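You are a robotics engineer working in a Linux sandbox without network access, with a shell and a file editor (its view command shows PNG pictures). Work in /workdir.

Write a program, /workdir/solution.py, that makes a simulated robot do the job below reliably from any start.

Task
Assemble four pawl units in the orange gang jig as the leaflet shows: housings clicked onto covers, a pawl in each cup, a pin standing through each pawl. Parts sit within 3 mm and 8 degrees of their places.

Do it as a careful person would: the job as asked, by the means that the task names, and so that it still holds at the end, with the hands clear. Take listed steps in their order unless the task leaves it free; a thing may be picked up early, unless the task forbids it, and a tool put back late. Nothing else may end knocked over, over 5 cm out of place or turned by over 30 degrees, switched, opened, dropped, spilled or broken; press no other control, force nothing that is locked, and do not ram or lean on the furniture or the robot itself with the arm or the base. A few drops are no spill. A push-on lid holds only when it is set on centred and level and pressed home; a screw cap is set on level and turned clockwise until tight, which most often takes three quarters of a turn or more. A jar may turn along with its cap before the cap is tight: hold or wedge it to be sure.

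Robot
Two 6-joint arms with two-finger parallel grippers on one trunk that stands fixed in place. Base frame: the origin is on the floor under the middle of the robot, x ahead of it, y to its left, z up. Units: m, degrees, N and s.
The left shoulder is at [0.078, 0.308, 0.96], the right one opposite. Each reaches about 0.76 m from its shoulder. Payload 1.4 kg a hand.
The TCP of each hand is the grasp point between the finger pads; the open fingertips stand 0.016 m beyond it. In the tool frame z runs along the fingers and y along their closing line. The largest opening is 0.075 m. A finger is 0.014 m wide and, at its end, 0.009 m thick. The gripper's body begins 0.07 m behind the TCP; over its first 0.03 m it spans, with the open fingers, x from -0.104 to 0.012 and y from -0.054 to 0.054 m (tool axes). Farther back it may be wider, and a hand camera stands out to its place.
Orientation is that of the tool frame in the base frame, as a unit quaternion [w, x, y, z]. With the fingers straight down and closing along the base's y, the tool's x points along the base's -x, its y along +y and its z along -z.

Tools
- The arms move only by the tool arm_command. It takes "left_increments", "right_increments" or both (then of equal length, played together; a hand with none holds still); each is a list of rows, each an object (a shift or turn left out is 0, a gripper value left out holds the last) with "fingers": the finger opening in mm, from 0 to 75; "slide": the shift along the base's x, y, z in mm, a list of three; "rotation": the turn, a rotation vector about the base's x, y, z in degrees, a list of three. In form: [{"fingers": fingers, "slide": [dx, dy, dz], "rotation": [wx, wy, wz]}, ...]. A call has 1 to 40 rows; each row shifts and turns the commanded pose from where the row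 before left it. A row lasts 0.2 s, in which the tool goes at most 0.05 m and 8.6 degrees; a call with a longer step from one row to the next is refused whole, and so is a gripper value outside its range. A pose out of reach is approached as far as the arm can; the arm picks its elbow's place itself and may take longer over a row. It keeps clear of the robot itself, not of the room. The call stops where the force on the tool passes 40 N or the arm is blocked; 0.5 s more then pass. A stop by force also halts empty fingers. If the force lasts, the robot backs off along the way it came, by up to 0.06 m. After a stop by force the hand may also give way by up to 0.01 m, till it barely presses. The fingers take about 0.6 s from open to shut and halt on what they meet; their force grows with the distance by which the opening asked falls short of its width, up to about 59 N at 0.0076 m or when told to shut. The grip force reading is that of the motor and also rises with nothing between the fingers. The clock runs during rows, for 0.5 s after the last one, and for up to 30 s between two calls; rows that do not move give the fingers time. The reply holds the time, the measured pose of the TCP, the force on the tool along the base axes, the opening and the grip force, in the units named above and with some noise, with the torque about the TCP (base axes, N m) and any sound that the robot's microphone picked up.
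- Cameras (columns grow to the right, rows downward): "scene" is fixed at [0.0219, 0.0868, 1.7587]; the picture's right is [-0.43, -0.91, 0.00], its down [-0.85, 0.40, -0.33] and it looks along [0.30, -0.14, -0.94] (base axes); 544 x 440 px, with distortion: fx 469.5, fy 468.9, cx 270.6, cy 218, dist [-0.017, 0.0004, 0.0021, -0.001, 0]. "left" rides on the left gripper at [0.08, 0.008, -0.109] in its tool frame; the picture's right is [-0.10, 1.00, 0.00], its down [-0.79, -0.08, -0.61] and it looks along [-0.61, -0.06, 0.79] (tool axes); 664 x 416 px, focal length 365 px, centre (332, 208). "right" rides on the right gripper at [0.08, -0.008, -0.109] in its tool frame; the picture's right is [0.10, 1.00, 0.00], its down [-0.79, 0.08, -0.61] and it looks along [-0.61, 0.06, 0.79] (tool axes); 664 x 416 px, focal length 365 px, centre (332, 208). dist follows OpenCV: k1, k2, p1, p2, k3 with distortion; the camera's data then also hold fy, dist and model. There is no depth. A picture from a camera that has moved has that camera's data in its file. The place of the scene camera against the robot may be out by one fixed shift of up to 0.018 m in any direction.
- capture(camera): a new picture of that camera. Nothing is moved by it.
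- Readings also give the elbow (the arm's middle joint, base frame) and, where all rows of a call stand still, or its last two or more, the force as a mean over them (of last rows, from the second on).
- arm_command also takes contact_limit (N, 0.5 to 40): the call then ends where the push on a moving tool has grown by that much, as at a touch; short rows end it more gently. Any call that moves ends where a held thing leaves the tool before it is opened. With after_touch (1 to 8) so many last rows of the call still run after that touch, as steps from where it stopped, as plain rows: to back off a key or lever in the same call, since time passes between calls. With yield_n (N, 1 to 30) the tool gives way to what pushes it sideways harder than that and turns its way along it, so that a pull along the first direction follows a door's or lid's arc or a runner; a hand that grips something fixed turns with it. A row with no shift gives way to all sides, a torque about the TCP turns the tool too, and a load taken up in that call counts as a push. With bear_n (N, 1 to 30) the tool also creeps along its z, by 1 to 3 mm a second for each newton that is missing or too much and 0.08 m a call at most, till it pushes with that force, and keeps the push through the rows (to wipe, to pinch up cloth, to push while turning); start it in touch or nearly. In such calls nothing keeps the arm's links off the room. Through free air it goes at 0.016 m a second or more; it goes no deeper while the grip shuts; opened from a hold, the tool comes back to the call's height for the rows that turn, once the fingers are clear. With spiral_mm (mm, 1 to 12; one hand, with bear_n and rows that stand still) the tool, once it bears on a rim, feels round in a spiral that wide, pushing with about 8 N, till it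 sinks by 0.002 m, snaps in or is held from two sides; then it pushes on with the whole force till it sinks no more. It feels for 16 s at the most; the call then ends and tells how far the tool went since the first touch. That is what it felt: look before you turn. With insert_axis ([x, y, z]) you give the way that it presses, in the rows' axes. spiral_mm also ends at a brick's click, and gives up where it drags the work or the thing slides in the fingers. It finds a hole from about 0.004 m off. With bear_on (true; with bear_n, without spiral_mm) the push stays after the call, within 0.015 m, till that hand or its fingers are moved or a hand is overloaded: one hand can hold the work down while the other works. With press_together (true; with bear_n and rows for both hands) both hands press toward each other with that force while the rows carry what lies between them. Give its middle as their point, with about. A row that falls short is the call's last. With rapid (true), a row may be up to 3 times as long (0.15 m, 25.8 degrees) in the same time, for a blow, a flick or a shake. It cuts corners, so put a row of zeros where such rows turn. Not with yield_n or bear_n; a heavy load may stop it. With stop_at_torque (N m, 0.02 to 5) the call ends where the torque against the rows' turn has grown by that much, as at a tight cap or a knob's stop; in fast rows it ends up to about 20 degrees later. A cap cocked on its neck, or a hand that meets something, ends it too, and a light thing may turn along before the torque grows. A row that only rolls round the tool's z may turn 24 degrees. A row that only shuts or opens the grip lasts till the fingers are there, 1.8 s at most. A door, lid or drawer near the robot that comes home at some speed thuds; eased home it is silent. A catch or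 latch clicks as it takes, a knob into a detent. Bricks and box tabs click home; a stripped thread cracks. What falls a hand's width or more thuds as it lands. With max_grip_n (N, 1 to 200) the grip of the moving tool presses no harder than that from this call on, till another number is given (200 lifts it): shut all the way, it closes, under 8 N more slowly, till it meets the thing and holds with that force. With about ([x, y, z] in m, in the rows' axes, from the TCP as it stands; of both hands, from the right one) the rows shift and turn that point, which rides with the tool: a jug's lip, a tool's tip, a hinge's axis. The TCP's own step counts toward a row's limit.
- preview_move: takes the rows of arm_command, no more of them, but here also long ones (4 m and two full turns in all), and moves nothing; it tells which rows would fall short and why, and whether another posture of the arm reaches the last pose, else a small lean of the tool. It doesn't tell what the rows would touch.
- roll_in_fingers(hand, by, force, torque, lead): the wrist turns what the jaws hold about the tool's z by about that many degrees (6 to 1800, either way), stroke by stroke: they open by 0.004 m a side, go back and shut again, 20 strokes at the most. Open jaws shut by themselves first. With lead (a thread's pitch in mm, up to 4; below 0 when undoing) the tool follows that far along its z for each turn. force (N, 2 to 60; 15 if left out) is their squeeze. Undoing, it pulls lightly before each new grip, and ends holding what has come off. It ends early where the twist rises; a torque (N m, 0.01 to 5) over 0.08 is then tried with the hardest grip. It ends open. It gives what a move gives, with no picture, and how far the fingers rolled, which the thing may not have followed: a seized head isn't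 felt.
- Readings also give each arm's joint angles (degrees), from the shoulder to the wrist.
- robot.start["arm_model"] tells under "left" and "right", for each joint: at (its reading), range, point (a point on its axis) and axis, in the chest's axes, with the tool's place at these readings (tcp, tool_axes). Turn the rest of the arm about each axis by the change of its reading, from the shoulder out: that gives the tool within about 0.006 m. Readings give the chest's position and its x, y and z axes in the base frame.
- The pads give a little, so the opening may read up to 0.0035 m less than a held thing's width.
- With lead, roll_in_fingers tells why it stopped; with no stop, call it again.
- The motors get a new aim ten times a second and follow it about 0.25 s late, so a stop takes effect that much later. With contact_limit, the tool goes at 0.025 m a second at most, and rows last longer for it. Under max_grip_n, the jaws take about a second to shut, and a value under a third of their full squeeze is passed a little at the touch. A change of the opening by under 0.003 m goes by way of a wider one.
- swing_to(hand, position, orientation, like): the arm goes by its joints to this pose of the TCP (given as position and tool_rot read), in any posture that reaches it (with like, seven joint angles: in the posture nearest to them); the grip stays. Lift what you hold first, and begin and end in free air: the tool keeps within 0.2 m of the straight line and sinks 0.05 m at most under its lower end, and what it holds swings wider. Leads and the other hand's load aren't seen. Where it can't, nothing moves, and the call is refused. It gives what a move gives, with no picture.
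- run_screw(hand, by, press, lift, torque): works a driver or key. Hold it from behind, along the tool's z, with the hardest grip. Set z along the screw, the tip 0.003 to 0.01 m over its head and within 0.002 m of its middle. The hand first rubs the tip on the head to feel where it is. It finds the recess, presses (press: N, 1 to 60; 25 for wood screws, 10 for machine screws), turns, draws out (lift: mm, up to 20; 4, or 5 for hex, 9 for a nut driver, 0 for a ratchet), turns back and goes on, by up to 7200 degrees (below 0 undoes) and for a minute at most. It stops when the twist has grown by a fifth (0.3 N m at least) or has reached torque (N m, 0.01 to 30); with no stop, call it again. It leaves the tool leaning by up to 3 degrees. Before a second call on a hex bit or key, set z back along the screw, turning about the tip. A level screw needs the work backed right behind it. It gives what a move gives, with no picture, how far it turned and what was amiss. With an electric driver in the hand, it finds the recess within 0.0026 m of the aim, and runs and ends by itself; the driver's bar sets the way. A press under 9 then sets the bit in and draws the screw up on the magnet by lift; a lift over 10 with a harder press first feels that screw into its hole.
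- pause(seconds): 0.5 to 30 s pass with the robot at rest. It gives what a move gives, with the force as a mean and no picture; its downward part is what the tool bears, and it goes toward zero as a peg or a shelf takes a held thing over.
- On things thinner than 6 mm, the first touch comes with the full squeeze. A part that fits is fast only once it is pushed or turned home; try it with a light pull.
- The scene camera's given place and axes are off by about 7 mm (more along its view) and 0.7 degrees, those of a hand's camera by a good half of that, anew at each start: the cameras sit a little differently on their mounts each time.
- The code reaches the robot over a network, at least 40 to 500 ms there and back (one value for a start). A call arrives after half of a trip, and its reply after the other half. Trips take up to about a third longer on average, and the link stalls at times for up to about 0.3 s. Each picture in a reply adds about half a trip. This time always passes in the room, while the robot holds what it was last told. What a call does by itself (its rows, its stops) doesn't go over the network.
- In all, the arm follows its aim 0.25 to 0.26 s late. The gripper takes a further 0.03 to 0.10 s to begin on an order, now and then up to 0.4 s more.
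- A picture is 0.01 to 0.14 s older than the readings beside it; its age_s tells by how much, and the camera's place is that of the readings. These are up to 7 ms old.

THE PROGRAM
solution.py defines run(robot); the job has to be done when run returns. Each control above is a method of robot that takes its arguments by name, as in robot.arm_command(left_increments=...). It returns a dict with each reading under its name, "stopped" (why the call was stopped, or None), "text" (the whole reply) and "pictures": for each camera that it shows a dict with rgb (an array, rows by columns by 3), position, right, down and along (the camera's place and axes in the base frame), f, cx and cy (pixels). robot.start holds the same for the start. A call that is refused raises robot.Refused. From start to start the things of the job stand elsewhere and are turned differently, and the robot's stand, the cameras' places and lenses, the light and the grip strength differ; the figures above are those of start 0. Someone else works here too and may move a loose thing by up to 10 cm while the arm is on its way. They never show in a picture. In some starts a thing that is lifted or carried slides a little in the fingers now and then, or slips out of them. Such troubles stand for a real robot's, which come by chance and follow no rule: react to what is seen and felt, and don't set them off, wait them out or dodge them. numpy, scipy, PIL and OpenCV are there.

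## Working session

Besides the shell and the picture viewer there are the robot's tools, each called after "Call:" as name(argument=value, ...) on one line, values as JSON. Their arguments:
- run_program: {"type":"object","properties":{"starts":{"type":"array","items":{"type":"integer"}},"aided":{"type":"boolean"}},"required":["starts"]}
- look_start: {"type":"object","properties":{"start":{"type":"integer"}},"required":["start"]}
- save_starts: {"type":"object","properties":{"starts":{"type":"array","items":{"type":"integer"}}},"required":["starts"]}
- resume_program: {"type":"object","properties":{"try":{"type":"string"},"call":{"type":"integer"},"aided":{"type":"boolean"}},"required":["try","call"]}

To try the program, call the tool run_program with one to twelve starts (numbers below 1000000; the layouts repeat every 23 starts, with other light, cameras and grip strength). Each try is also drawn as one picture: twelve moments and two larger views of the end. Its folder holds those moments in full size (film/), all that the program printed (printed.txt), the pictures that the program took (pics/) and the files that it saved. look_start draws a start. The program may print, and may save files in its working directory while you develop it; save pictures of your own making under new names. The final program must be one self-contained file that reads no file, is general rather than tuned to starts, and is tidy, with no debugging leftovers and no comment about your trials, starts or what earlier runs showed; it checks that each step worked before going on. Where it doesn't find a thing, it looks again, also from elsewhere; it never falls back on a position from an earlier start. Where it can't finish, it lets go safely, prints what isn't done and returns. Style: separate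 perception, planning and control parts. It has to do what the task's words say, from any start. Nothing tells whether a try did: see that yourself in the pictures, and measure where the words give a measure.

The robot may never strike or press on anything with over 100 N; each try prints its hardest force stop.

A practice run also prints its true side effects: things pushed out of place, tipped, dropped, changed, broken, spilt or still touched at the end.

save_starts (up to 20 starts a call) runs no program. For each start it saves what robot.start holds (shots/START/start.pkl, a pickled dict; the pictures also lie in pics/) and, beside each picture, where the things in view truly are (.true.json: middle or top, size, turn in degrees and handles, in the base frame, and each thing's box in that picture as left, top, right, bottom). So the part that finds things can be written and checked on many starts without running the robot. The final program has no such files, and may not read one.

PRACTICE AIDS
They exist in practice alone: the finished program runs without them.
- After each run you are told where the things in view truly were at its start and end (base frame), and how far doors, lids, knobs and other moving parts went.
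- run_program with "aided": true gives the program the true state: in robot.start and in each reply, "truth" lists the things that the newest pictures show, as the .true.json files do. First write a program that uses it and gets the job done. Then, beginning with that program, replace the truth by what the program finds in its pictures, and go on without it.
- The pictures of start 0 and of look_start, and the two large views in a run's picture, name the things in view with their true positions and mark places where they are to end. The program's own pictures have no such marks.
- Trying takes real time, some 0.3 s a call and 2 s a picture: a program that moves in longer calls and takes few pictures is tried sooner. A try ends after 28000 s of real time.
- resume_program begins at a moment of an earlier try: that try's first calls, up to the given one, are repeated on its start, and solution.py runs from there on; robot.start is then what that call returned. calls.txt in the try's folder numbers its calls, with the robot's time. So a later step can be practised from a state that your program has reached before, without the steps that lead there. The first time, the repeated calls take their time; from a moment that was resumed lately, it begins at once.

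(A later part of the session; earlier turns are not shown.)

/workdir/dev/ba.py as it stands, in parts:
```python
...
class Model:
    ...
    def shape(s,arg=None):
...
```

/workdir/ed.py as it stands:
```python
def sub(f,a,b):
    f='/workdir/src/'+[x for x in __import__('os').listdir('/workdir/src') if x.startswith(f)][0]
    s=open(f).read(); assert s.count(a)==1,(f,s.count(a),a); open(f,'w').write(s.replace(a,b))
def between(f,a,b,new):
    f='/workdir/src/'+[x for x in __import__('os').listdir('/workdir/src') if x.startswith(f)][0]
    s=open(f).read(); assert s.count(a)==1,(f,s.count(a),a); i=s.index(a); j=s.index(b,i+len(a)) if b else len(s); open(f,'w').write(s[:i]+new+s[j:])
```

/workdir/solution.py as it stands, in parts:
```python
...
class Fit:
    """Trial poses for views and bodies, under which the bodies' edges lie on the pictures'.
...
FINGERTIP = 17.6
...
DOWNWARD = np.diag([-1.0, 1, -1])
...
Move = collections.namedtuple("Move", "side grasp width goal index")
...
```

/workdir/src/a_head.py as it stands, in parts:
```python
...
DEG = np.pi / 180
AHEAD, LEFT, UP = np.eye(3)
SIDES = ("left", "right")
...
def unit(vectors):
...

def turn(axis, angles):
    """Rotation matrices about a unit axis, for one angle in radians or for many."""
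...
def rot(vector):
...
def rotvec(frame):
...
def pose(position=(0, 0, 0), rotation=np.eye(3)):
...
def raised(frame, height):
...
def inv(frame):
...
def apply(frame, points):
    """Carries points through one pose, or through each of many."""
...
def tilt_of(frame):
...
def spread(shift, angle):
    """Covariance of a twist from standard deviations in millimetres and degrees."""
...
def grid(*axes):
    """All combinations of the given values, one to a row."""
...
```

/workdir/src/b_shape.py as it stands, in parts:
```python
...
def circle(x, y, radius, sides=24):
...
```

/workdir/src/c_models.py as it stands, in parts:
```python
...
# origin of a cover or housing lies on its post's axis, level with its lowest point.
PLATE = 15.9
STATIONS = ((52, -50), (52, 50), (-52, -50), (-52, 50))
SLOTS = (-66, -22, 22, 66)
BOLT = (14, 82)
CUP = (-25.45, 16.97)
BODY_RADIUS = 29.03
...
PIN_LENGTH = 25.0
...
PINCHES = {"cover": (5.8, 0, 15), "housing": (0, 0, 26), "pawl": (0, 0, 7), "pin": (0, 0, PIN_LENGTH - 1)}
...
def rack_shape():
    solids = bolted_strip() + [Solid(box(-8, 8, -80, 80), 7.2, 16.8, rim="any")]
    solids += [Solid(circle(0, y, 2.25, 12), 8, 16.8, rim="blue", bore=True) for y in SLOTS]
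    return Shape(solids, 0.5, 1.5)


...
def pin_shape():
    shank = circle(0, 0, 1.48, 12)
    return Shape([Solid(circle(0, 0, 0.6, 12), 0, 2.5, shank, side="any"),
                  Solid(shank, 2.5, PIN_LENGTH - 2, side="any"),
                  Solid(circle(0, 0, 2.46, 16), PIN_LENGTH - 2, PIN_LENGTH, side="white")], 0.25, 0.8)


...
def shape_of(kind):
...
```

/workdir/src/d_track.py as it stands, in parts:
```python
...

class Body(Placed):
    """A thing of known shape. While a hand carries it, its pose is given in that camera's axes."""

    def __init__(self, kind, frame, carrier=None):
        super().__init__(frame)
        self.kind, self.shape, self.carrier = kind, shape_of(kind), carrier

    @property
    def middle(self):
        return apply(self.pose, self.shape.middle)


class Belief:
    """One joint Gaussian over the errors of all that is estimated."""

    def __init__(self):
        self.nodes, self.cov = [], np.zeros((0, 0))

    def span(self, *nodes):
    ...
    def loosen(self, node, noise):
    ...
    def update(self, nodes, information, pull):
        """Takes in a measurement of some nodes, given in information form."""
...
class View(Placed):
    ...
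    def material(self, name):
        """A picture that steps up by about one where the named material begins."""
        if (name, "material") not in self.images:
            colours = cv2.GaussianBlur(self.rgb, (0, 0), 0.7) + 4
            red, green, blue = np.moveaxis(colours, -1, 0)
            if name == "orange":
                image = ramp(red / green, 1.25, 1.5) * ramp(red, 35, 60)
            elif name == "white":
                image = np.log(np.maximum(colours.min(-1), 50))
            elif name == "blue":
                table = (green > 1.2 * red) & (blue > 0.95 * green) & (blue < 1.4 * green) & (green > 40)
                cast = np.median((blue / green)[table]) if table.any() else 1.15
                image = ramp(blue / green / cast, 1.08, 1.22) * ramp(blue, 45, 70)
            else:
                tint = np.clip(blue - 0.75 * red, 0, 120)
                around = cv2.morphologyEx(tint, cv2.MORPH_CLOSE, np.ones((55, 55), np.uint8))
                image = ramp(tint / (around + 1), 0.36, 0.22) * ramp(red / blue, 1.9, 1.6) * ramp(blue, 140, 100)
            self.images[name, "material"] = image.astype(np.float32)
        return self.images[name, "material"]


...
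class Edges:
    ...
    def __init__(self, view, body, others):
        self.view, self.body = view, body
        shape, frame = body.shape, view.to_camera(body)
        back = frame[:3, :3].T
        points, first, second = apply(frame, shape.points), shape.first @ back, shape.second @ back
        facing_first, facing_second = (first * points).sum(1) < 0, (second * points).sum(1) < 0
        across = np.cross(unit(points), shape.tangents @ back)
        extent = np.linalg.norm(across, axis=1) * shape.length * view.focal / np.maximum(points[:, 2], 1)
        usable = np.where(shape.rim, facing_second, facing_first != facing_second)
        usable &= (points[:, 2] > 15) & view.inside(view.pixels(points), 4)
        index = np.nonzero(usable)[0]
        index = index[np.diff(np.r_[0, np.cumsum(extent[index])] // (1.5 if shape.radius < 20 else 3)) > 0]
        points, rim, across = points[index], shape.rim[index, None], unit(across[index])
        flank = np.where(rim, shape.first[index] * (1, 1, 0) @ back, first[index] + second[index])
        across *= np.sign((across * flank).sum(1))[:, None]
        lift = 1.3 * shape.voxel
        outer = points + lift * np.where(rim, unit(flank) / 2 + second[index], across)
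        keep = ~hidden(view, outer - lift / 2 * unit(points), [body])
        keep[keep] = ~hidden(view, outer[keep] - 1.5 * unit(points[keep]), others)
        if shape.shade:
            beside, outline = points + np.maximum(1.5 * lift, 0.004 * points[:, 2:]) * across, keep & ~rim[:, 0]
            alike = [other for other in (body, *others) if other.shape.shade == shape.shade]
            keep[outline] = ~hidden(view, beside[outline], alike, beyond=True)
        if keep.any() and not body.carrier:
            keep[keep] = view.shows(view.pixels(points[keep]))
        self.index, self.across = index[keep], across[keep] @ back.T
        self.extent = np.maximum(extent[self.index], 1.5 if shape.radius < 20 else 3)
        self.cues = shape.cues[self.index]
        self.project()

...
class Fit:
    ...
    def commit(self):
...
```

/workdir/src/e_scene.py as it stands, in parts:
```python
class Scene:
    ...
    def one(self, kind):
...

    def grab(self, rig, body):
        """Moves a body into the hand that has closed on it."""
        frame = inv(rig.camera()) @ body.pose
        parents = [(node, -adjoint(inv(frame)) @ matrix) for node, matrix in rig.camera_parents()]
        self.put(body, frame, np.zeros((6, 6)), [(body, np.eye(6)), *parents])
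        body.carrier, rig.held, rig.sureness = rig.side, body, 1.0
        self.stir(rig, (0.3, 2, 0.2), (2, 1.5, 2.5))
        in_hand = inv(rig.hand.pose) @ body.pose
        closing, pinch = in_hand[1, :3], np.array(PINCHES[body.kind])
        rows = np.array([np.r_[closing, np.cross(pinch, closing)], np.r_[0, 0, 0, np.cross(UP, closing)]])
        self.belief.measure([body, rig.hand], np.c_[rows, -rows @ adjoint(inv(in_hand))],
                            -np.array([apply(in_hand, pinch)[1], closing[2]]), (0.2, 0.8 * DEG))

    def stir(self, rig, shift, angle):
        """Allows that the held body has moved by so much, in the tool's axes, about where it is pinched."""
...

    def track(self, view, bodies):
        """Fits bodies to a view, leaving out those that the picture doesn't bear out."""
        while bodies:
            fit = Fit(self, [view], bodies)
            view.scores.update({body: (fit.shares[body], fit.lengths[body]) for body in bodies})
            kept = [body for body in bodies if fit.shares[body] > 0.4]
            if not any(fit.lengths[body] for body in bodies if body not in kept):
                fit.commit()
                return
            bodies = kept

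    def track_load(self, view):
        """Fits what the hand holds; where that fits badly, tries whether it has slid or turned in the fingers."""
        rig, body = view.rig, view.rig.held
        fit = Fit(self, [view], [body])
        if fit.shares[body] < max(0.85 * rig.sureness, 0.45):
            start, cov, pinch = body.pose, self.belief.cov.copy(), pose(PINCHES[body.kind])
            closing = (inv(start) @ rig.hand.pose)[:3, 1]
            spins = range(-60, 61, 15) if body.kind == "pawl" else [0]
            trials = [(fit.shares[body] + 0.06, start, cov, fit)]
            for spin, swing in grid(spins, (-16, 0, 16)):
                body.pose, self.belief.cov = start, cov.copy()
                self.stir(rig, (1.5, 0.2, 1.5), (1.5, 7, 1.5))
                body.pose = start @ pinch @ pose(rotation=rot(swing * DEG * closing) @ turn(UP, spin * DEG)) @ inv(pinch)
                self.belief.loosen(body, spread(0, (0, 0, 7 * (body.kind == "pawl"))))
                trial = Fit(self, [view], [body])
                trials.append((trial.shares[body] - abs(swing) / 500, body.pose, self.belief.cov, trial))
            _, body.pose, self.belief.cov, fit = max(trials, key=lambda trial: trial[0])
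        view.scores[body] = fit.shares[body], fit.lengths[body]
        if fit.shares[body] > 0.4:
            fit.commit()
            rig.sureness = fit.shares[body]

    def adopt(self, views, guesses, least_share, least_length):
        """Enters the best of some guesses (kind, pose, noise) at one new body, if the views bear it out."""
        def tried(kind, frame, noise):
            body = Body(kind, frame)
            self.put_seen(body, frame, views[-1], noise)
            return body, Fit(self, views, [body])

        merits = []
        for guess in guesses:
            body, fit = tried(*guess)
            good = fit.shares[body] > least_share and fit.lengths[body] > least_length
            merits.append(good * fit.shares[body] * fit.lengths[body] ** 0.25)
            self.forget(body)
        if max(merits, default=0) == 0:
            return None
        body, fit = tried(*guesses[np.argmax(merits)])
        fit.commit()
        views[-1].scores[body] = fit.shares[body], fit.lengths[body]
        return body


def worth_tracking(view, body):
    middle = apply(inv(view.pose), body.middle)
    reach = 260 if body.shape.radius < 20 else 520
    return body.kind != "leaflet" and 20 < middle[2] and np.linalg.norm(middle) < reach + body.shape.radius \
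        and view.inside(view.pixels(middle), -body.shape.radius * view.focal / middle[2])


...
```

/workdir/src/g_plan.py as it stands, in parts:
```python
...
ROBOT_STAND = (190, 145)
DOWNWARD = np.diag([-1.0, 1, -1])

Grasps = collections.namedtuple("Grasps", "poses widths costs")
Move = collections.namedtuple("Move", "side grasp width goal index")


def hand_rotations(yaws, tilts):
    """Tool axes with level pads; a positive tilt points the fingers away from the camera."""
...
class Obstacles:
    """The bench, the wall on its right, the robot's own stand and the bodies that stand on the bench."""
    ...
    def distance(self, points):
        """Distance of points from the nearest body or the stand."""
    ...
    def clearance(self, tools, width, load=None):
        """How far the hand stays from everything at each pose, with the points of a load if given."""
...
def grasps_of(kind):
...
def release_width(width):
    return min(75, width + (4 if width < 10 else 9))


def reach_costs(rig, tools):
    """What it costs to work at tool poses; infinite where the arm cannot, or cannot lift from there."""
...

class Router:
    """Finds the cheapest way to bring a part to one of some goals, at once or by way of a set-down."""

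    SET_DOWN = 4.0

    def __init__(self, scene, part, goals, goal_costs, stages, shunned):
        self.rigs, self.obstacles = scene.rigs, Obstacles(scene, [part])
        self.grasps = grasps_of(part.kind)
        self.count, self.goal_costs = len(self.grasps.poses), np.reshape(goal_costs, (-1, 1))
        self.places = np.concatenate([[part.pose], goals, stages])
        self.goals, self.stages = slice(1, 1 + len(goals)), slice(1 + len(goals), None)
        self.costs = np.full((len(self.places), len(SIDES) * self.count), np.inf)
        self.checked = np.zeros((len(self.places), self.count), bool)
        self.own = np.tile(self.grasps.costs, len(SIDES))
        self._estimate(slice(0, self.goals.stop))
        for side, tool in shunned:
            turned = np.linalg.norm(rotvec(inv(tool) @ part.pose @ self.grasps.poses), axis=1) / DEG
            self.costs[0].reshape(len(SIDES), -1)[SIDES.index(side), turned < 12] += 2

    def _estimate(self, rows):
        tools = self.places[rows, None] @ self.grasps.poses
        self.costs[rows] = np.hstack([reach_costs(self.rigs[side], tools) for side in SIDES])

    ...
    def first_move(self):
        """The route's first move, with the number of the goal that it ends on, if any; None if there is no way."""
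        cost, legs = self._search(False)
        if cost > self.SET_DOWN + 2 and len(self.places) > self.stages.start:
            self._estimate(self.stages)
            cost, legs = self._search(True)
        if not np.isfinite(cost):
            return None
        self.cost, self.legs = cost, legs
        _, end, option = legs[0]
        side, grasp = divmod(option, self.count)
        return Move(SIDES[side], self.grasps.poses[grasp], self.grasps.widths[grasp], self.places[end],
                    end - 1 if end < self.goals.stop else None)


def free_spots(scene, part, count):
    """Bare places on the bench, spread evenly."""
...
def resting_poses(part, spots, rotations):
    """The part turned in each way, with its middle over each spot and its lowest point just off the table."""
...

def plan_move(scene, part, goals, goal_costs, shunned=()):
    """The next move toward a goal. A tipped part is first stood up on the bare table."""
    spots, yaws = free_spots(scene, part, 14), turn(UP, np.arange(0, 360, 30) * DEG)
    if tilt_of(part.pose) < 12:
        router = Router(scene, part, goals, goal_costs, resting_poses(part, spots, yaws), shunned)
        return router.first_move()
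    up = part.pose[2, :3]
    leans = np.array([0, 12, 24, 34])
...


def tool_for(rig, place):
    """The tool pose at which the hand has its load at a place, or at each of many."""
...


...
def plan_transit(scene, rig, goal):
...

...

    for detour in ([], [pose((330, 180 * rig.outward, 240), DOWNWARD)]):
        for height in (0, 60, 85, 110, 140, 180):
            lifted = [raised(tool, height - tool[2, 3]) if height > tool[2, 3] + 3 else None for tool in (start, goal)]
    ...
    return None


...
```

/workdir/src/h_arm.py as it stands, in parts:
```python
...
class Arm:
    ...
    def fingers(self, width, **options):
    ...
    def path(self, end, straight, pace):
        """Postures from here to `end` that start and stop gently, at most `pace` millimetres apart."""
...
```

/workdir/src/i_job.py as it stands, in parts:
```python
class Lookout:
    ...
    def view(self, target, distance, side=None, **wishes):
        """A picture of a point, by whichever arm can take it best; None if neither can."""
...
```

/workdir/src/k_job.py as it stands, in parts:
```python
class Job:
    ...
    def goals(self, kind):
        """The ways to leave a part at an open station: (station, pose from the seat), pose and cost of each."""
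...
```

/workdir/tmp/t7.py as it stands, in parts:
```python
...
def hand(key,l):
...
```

```bash
cd /workdir && cat > tmp/e3.py <<'E'
import sys; sys.path.insert(0,'/workdir')
from ed import *
# ---------- perception ----------
between('d_','class Body(Placed):','    @property','''class Body(Placed):
    """A thing of known shape. While a hand carries it, its pose is given in that camera's axes.

    A `loose` one may be moved by others, a `buried` one is out of sight, and `misses` counts the
    latest pictures in a row that should have shown it and did not.
    """

    buried, misses = False, 0

    def __init__(self, kind, frame, carrier=None):
        super().__init__(frame)
        self.kind, self.shape, self.carrier, self.loose = kind, shape_of(kind), carrier, kind in PARTS

    @property
    def small(self):
        return self.shape.radius < 20

''')
sub('d_','''// (1.5 if shape.radius < 20 else 3)) > 0]''','''// (1.5 if body.small else 3)) > 0]''')
sub('d_','''1.5 if shape.radius < 20 else 3)
        self.cues''','''1.5 if body.small else 3)
        self.cues''')
sub('c_','PLATE = 15.9\n','PARTS = ("cover", "housing", "pawl", "pin")\nPLATE = 15.9\n')
sub('c_','''PIN_LENGTH - 2, PIN_LENGTH, side="white")''','''PIN_LENGTH - 2, PIN_LENGTH, side="any")''')
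between('e_','    def track(self, view, bodies):','    def adopt(','''    def track(self, view, bodies):
        """Fits bodies to a view, leaving out those that the picture doesn't bear out."""
        while bodies:
            fit = Fit(self, [view], bodies)
            view.scores.update({body: (fit.shares[body], fit.lengths[body]) for body in bodies})
            kept = [body for body in bodies if fit.shares[body] > (0.4 if body.loose else 0.25)]
            if not any(fit.lengths[body] for body in bodies if body not in kept):
                fit.commit()
                break
            bodies = kept
        for body, (share, length) in view.scores.items():
            if length > (50 if body.small else 130):
                body.misses = body.misses + 1 if share < 0.35 else 0

    def track_load(self, view):
        """Fits what the hand holds; where that fits badly, tries whether it has slid or turned in the fingers."""
        rig, body = view.rig, view.rig.held
        start, cov, pinch = body.pose, self.belief.cov.copy(), pose(PINCHES[body.kind])
        closing = (inv(start) @ rig.hand.pose)[:3, 1]

        def tried(shift, spin=0, swing=0):
            body.pose, self.belief.cov = start, cov.copy()
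            self.stir(rig, (shift, shift / 8, shift), (shift, 4 * shift, shift))
            body.pose = start @ pinch @ pose(rotation=rot(swing * DEG * closing) @ turn(UP, spin * DEG)) @ inv(pinch)
            self.belief.loosen(body, spread(0, (0, 0, 5 * shift * (body.kind == "pawl"))))
            fit = Fit(self, [view], [body])
            return fit.shares[body] - shift / 20 - abs(swing) / 300, fit, body.pose, self.belief.cov

        trials = [tried(0)]
        if trials[0][0] < 0.9 * rig.sureness:
            trials.append(tried(0.7))
        if max(trial[0] for trial in trials) < max(0.75 * rig.sureness, 0.45):
            spins = range(-45, 46, 15) if body.kind == "pawl" else [0]
            trials += [tried(1.5, spin, swing) for spin, swing in grid(spins, (-16, 0, 16))]
        length = trials[0][1].lengths[body]
        _, fit, frame, best_cov = max(trials, key=lambda trial: trial[0] * min(trial[1].lengths[body], length))
        view.scores[body] = fit.shares[body], fit.lengths[body]
        body.pose, self.belief.cov = start, cov
        if fit.shares[body] > 0.45:
            body.pose, self.belief.cov = frame, best_cov
            fit.commit()
            rig.sureness = (rig.sureness + fit.shares[body]) / 2

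''')
sub('e_','''    reach = 260 if body.shape.radius < 20 else 520
    return body.kind != "leaflet" and 20 < middle[2] and''','''    reach = 260 if body.small else 520
    return body.kind != "leaflet" and not body.buried and 20 < middle[2] and''')
sub('e_','''    def grab(self, rig, body):
        """Moves a body into the hand that has closed on it."""''','''    def grab(self, rig, body):
        """Moves a body into the hand that has closed on it, and so centred it between the pads."""''')
sub('e_','''        self.stir(rig, (0.3, 2, 0.2), (2, 1.5, 2.5))
''','''        self.stir(rig, (0.3, 2, 0.2), (2, 1.5, 2.5))
        self.belief.loosen(body, spread(0, (0, 0, 4 * (body.kind == "pawl"))))
''')
sub('d_','''                tint = np.clip(blue - 0.75 * red, 0, 120)''','''                tint = np.clip(np.maximum(blue - 0.75 * red, red - 1.2 * blue), 0, 120)''')
# ---------- planning ----------
sub('g_','''Move = collections.namedtuple("Move", "side grasp width goal index")
''','''Move = collections.namedtuple("Move", "side grasp width goal direct")
Shove = collections.namedtuple("Shove", "side start end edge")
''')
sub('g_','return min(75, width + (4 if width < 10 else 9))','return min(75, width + (6 if width < 10 else 9))')
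between('g_','    def __init__(self, scene, part, goals, goal_costs, stages, shunned):','    def _estimate(','''    def __init__(self, scene, part, start, goals, goal_costs, stages=(), shunned=()):
        self.rigs, self.obstacles = scene.rigs, Obstacles(scene, [part])
        self.grasps = grasps_of(part.kind)
        self.count, self.goal_costs = len(self.grasps.poses), np.reshape(goal_costs, (-1, 1))
        self.places = np.array([start, *goals, *stages])
        self.goals, self.stages = slice(1, 1 + len(goals)), slice(1 + len(goals), None)
        self.costs = np.full((len(self.places), len(SIDES) * self.count), np.inf)
        self.checked = np.zeros((len(self.places), self.count), bool)
        self.own = np.tile(self.grasps.costs, len(SIDES))
        self._estimate(slice(0, self.goals.stop))
        self.costs[0] += np.concatenate([shun_costs(side, start @ self.grasps.poses, shunned) for side in SIDES])

''')
sub('g_','class Router:','''def shun_costs(side, tools, shunned):
    """The cost of tool poses that are like earlier ones, given as (side, pose), from which nothing came."""
    costs = np.zeros(len(tools))
    for other, tool in shunned:
        offsets = inv(tool) @ tools
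        costs += 2.5 * (other == side) * (np.linalg.norm(offsets[:, :3, 3], axis=1) < 15) \\
            * (np.linalg.norm(rotvec(offsets), axis=1) < 12 * DEG)
    return costs


class Router:''')
sub('g_','''        """The route's first move, with the number of the goal that it ends on, if any; None if there is no way."""''','''        """The route's first move, which is `direct` if it ends on a goal; None if there is no way."""''')
sub('g_','''        return Move(SIDES[side], self.grasps.poses[grasp], self.grasps.widths[grasp], self.places[end],
                    end - 1 if end < self.goals.stop else None)''','''        return Move(SIDES[side], self.grasps.poses[grasp], self.grasps.widths[grasp], self.places[end],
                    end < self.goals.stop)''')
between('g_','def plan_move(','def tool_for(','''def spare_places(scene, part):
    """Where a part can be left upright for a while: a pin in the rack, the others on the bare table."""
    yaws = turn(UP, np.arange(0, 360, 30) * DEG)
    if part.kind != "pin":
        return resting_poses(part, free_spots(scene, part, 14), yaws)
    feet = apply(scene.one("rack").pose, grid([0], SLOTS, [RACK_FLOOR]))
    feet = feet[Obstacles(scene, [part]).distance(feet + (PIN_LENGTH - 2) * UP) > 4]
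    return pose(feet[:, None], yaws).reshape(-1, 4, 4)


def plan_move(scene, part, goals, goal_costs, shunned):
    """The next move toward a goal. A tipped part, other than a pin, is first stood up on the bare table."""
    tilt = tilt_of(part.pose)
    if tilt < 12 or part.kind == "pin":
        return Router(scene, part, part.pose, goals, goal_costs, spare_places(scene, part), shunned).first_move()
    spots, yaws = free_spots(scene, part, 14), turn(UP, np.arange(0, 360, 30) * DEG)
    spots = spots[np.argsort(np.linalg.norm(spots - part.middle, axis=1) + spots[:, 0])[:5]]
    leans = np.array([lean for lean in LEANS[:None if part.small else 2] if lean < tilt])
    rotations = (yaws[:, None] @ turn(unit(np.cross(part.pose[2, :3], UP)), leans * DEG)).reshape(-1, 3, 3)
    costs = np.tile((leans / 20) ** 2, len(spots) * len(yaws))
    stages = resting_poses(part, spots, yaws @ part.pose[:3, :3]) if tilt > TOPPLED else ()
    move = Router(scene, part, part.pose, resting_poses(part, spots, rotations), costs, stages, shunned).first_move()
    return move and move._replace(direct=False)


def plan_shove(scene, pawl, shunned, swerves=(-18, 0, 18), depth=3.2):
    """A stroke of the shut fingers that meets a pawl `depth` under its top; None if there is no room for one.

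    With no swerve it runs toward the flat side, onto which it tips a lying pawl. The hand leans
    into the stroke, so that the hub can rise behind the fingers' leading edge.
    """
    corners, obstacles = apply(pawl.pose, pawl.shape.corners), Obstacles(scene, [pawl])
    top = corners[corners[:, 2] > corners[:, 2].max() - 1].mean(0)
    heading = np.arctan2(-pawl.pose[1, 2], -pawl.pose[0, 2]) / DEG
    options = []
    for swerve, lean, face in grid(swerves, (16, 22, 28), (90, 180, 270)):
        way, upright = turn(UP, (heading + swerve) * DEG) @ AHEAD, hand_rotations(heading + swerve + face, 0)
        edge = way @ upright * FINGER_BOXES[0][1] + FINGERTIP * UP
        stroke = top - depth * UP + np.outer(np.linspace(-9, 15, 5), way)
        tools = pose(stroke, turn(np.cross(UP, way), lean * DEG) @ upright) @ pose(-edge)
        landing = (top + np.outer((7, 12, 17), way)) * (1, 1, 0) + (corners[:, 2].min() + 6) * UP
        if obstacles.distance(landing).min() > 4:
            for side, rig in scene.rigs.items():
                cost = reach_costs(rig, tools).max() + shun_costs(side, tools[:1], shunned)[0]
                options.append((cost + abs(swerve) / 20 + (28 - lean) / 5, side, tools, edge))
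    for cost, side, tools, edge in sorted(options, key=lambda option: option[0]):
        if np.isfinite(cost) and obstacles.clearance(np.r_[tools, raised(tools[::4], 20)], 0).min() > 1:
            return Shove(side, tools[0], tools[-1], edge)
    return None


''')
sub('g_','DOWNWARD = np.diag([-1.0, 1, -1])\n','''DOWNWARD = np.diag([-1.0, 1, -1])
# A pawl that is let go at one of these leans falls onto its flat side; beyond TOPPLED it lies on its edge.
LEANS = (0, 12, 24, 34, 42, 48)
TOPPLED = 65
''')
sub('c_','BOLT = (14, 82)\n','RACK_FLOOR = 8\nBOLT = (14, 82)\n')
sub('c_','circle(0, y, 2.25, 12), 8, 16.8,','circle(0, y, 2.25, 12), RACK_FLOOR, 16.8,')
sub('g_','''    for detour in ([], [pose((330, 180 * rig.outward, 240), DOWNWARD)]):
        for height in (0, 60, 85, 110, 140, 180):''','''    short = np.linalg.norm((goal - start)[:2, 3]) < 25
    for detour in ([], [pose((330, 180 * rig.outward, 240), DOWNWARD)]):
        for height in (0, 60, 90, 115, 145, 180)[0 if short else 2:]:''')
E
python3 tmp/e3.py; cat src/f_small.py | head -30
```

```text
def dark_spots(scene, views, centre, reach):
    """Points around `centre` that look dark in every view that shows them, darkest first."""
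    points = np.stack(np.meshgrid(*(centre[k] + np.arange(-reach, reach, 2.0) for k in (0, 1)),
                                  (4, 8, 12, 16, 20), indexing="ij"), -1)
    points = points.reshape(len(points), -1, 3)
    votes, count = 0, 0
    for view in views:
        pixels = view.project(points)
        seen = view.shows(pixels)
        votes = votes + seen * np.log(sample(cv2.GaussianBlur(view.material("grey"), (0, 0), 5), pixels) + 0.05)
        count = count + seen
    darkness = np.exp(votes / np.maximum(count, 1)) * (count >= 2)
    points, darkness = points[darkness > 0.45], darkness[darkness > 0.45]
    for body in scene.standing():
        local = apply(inv(body.pose), points)
        if body.kind in ("strip", "rack"):
            darkness[np.hypot(local[:, 0] - BOLT[0], np.abs(local[:, 1]) - BOLT[1]) < 5] = 0
        else:
            darkness[body.shape.distance(local) < (12 if body.kind == "cover" else 5)] = 0
    while darkness.any():
        spot = points[darkness.argmax()]
        darkness[np.linalg.norm(points - spot, axis=1) < 9] = 0
        yield spot


def tangent_planes(view, spot):
    """Outward normals of the planes through the camera that touch the dark blob at a spot."""
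    centre, radius = view.project(spot), 14 * view.focal / apply(inv(view.pose), spot)[2]
```

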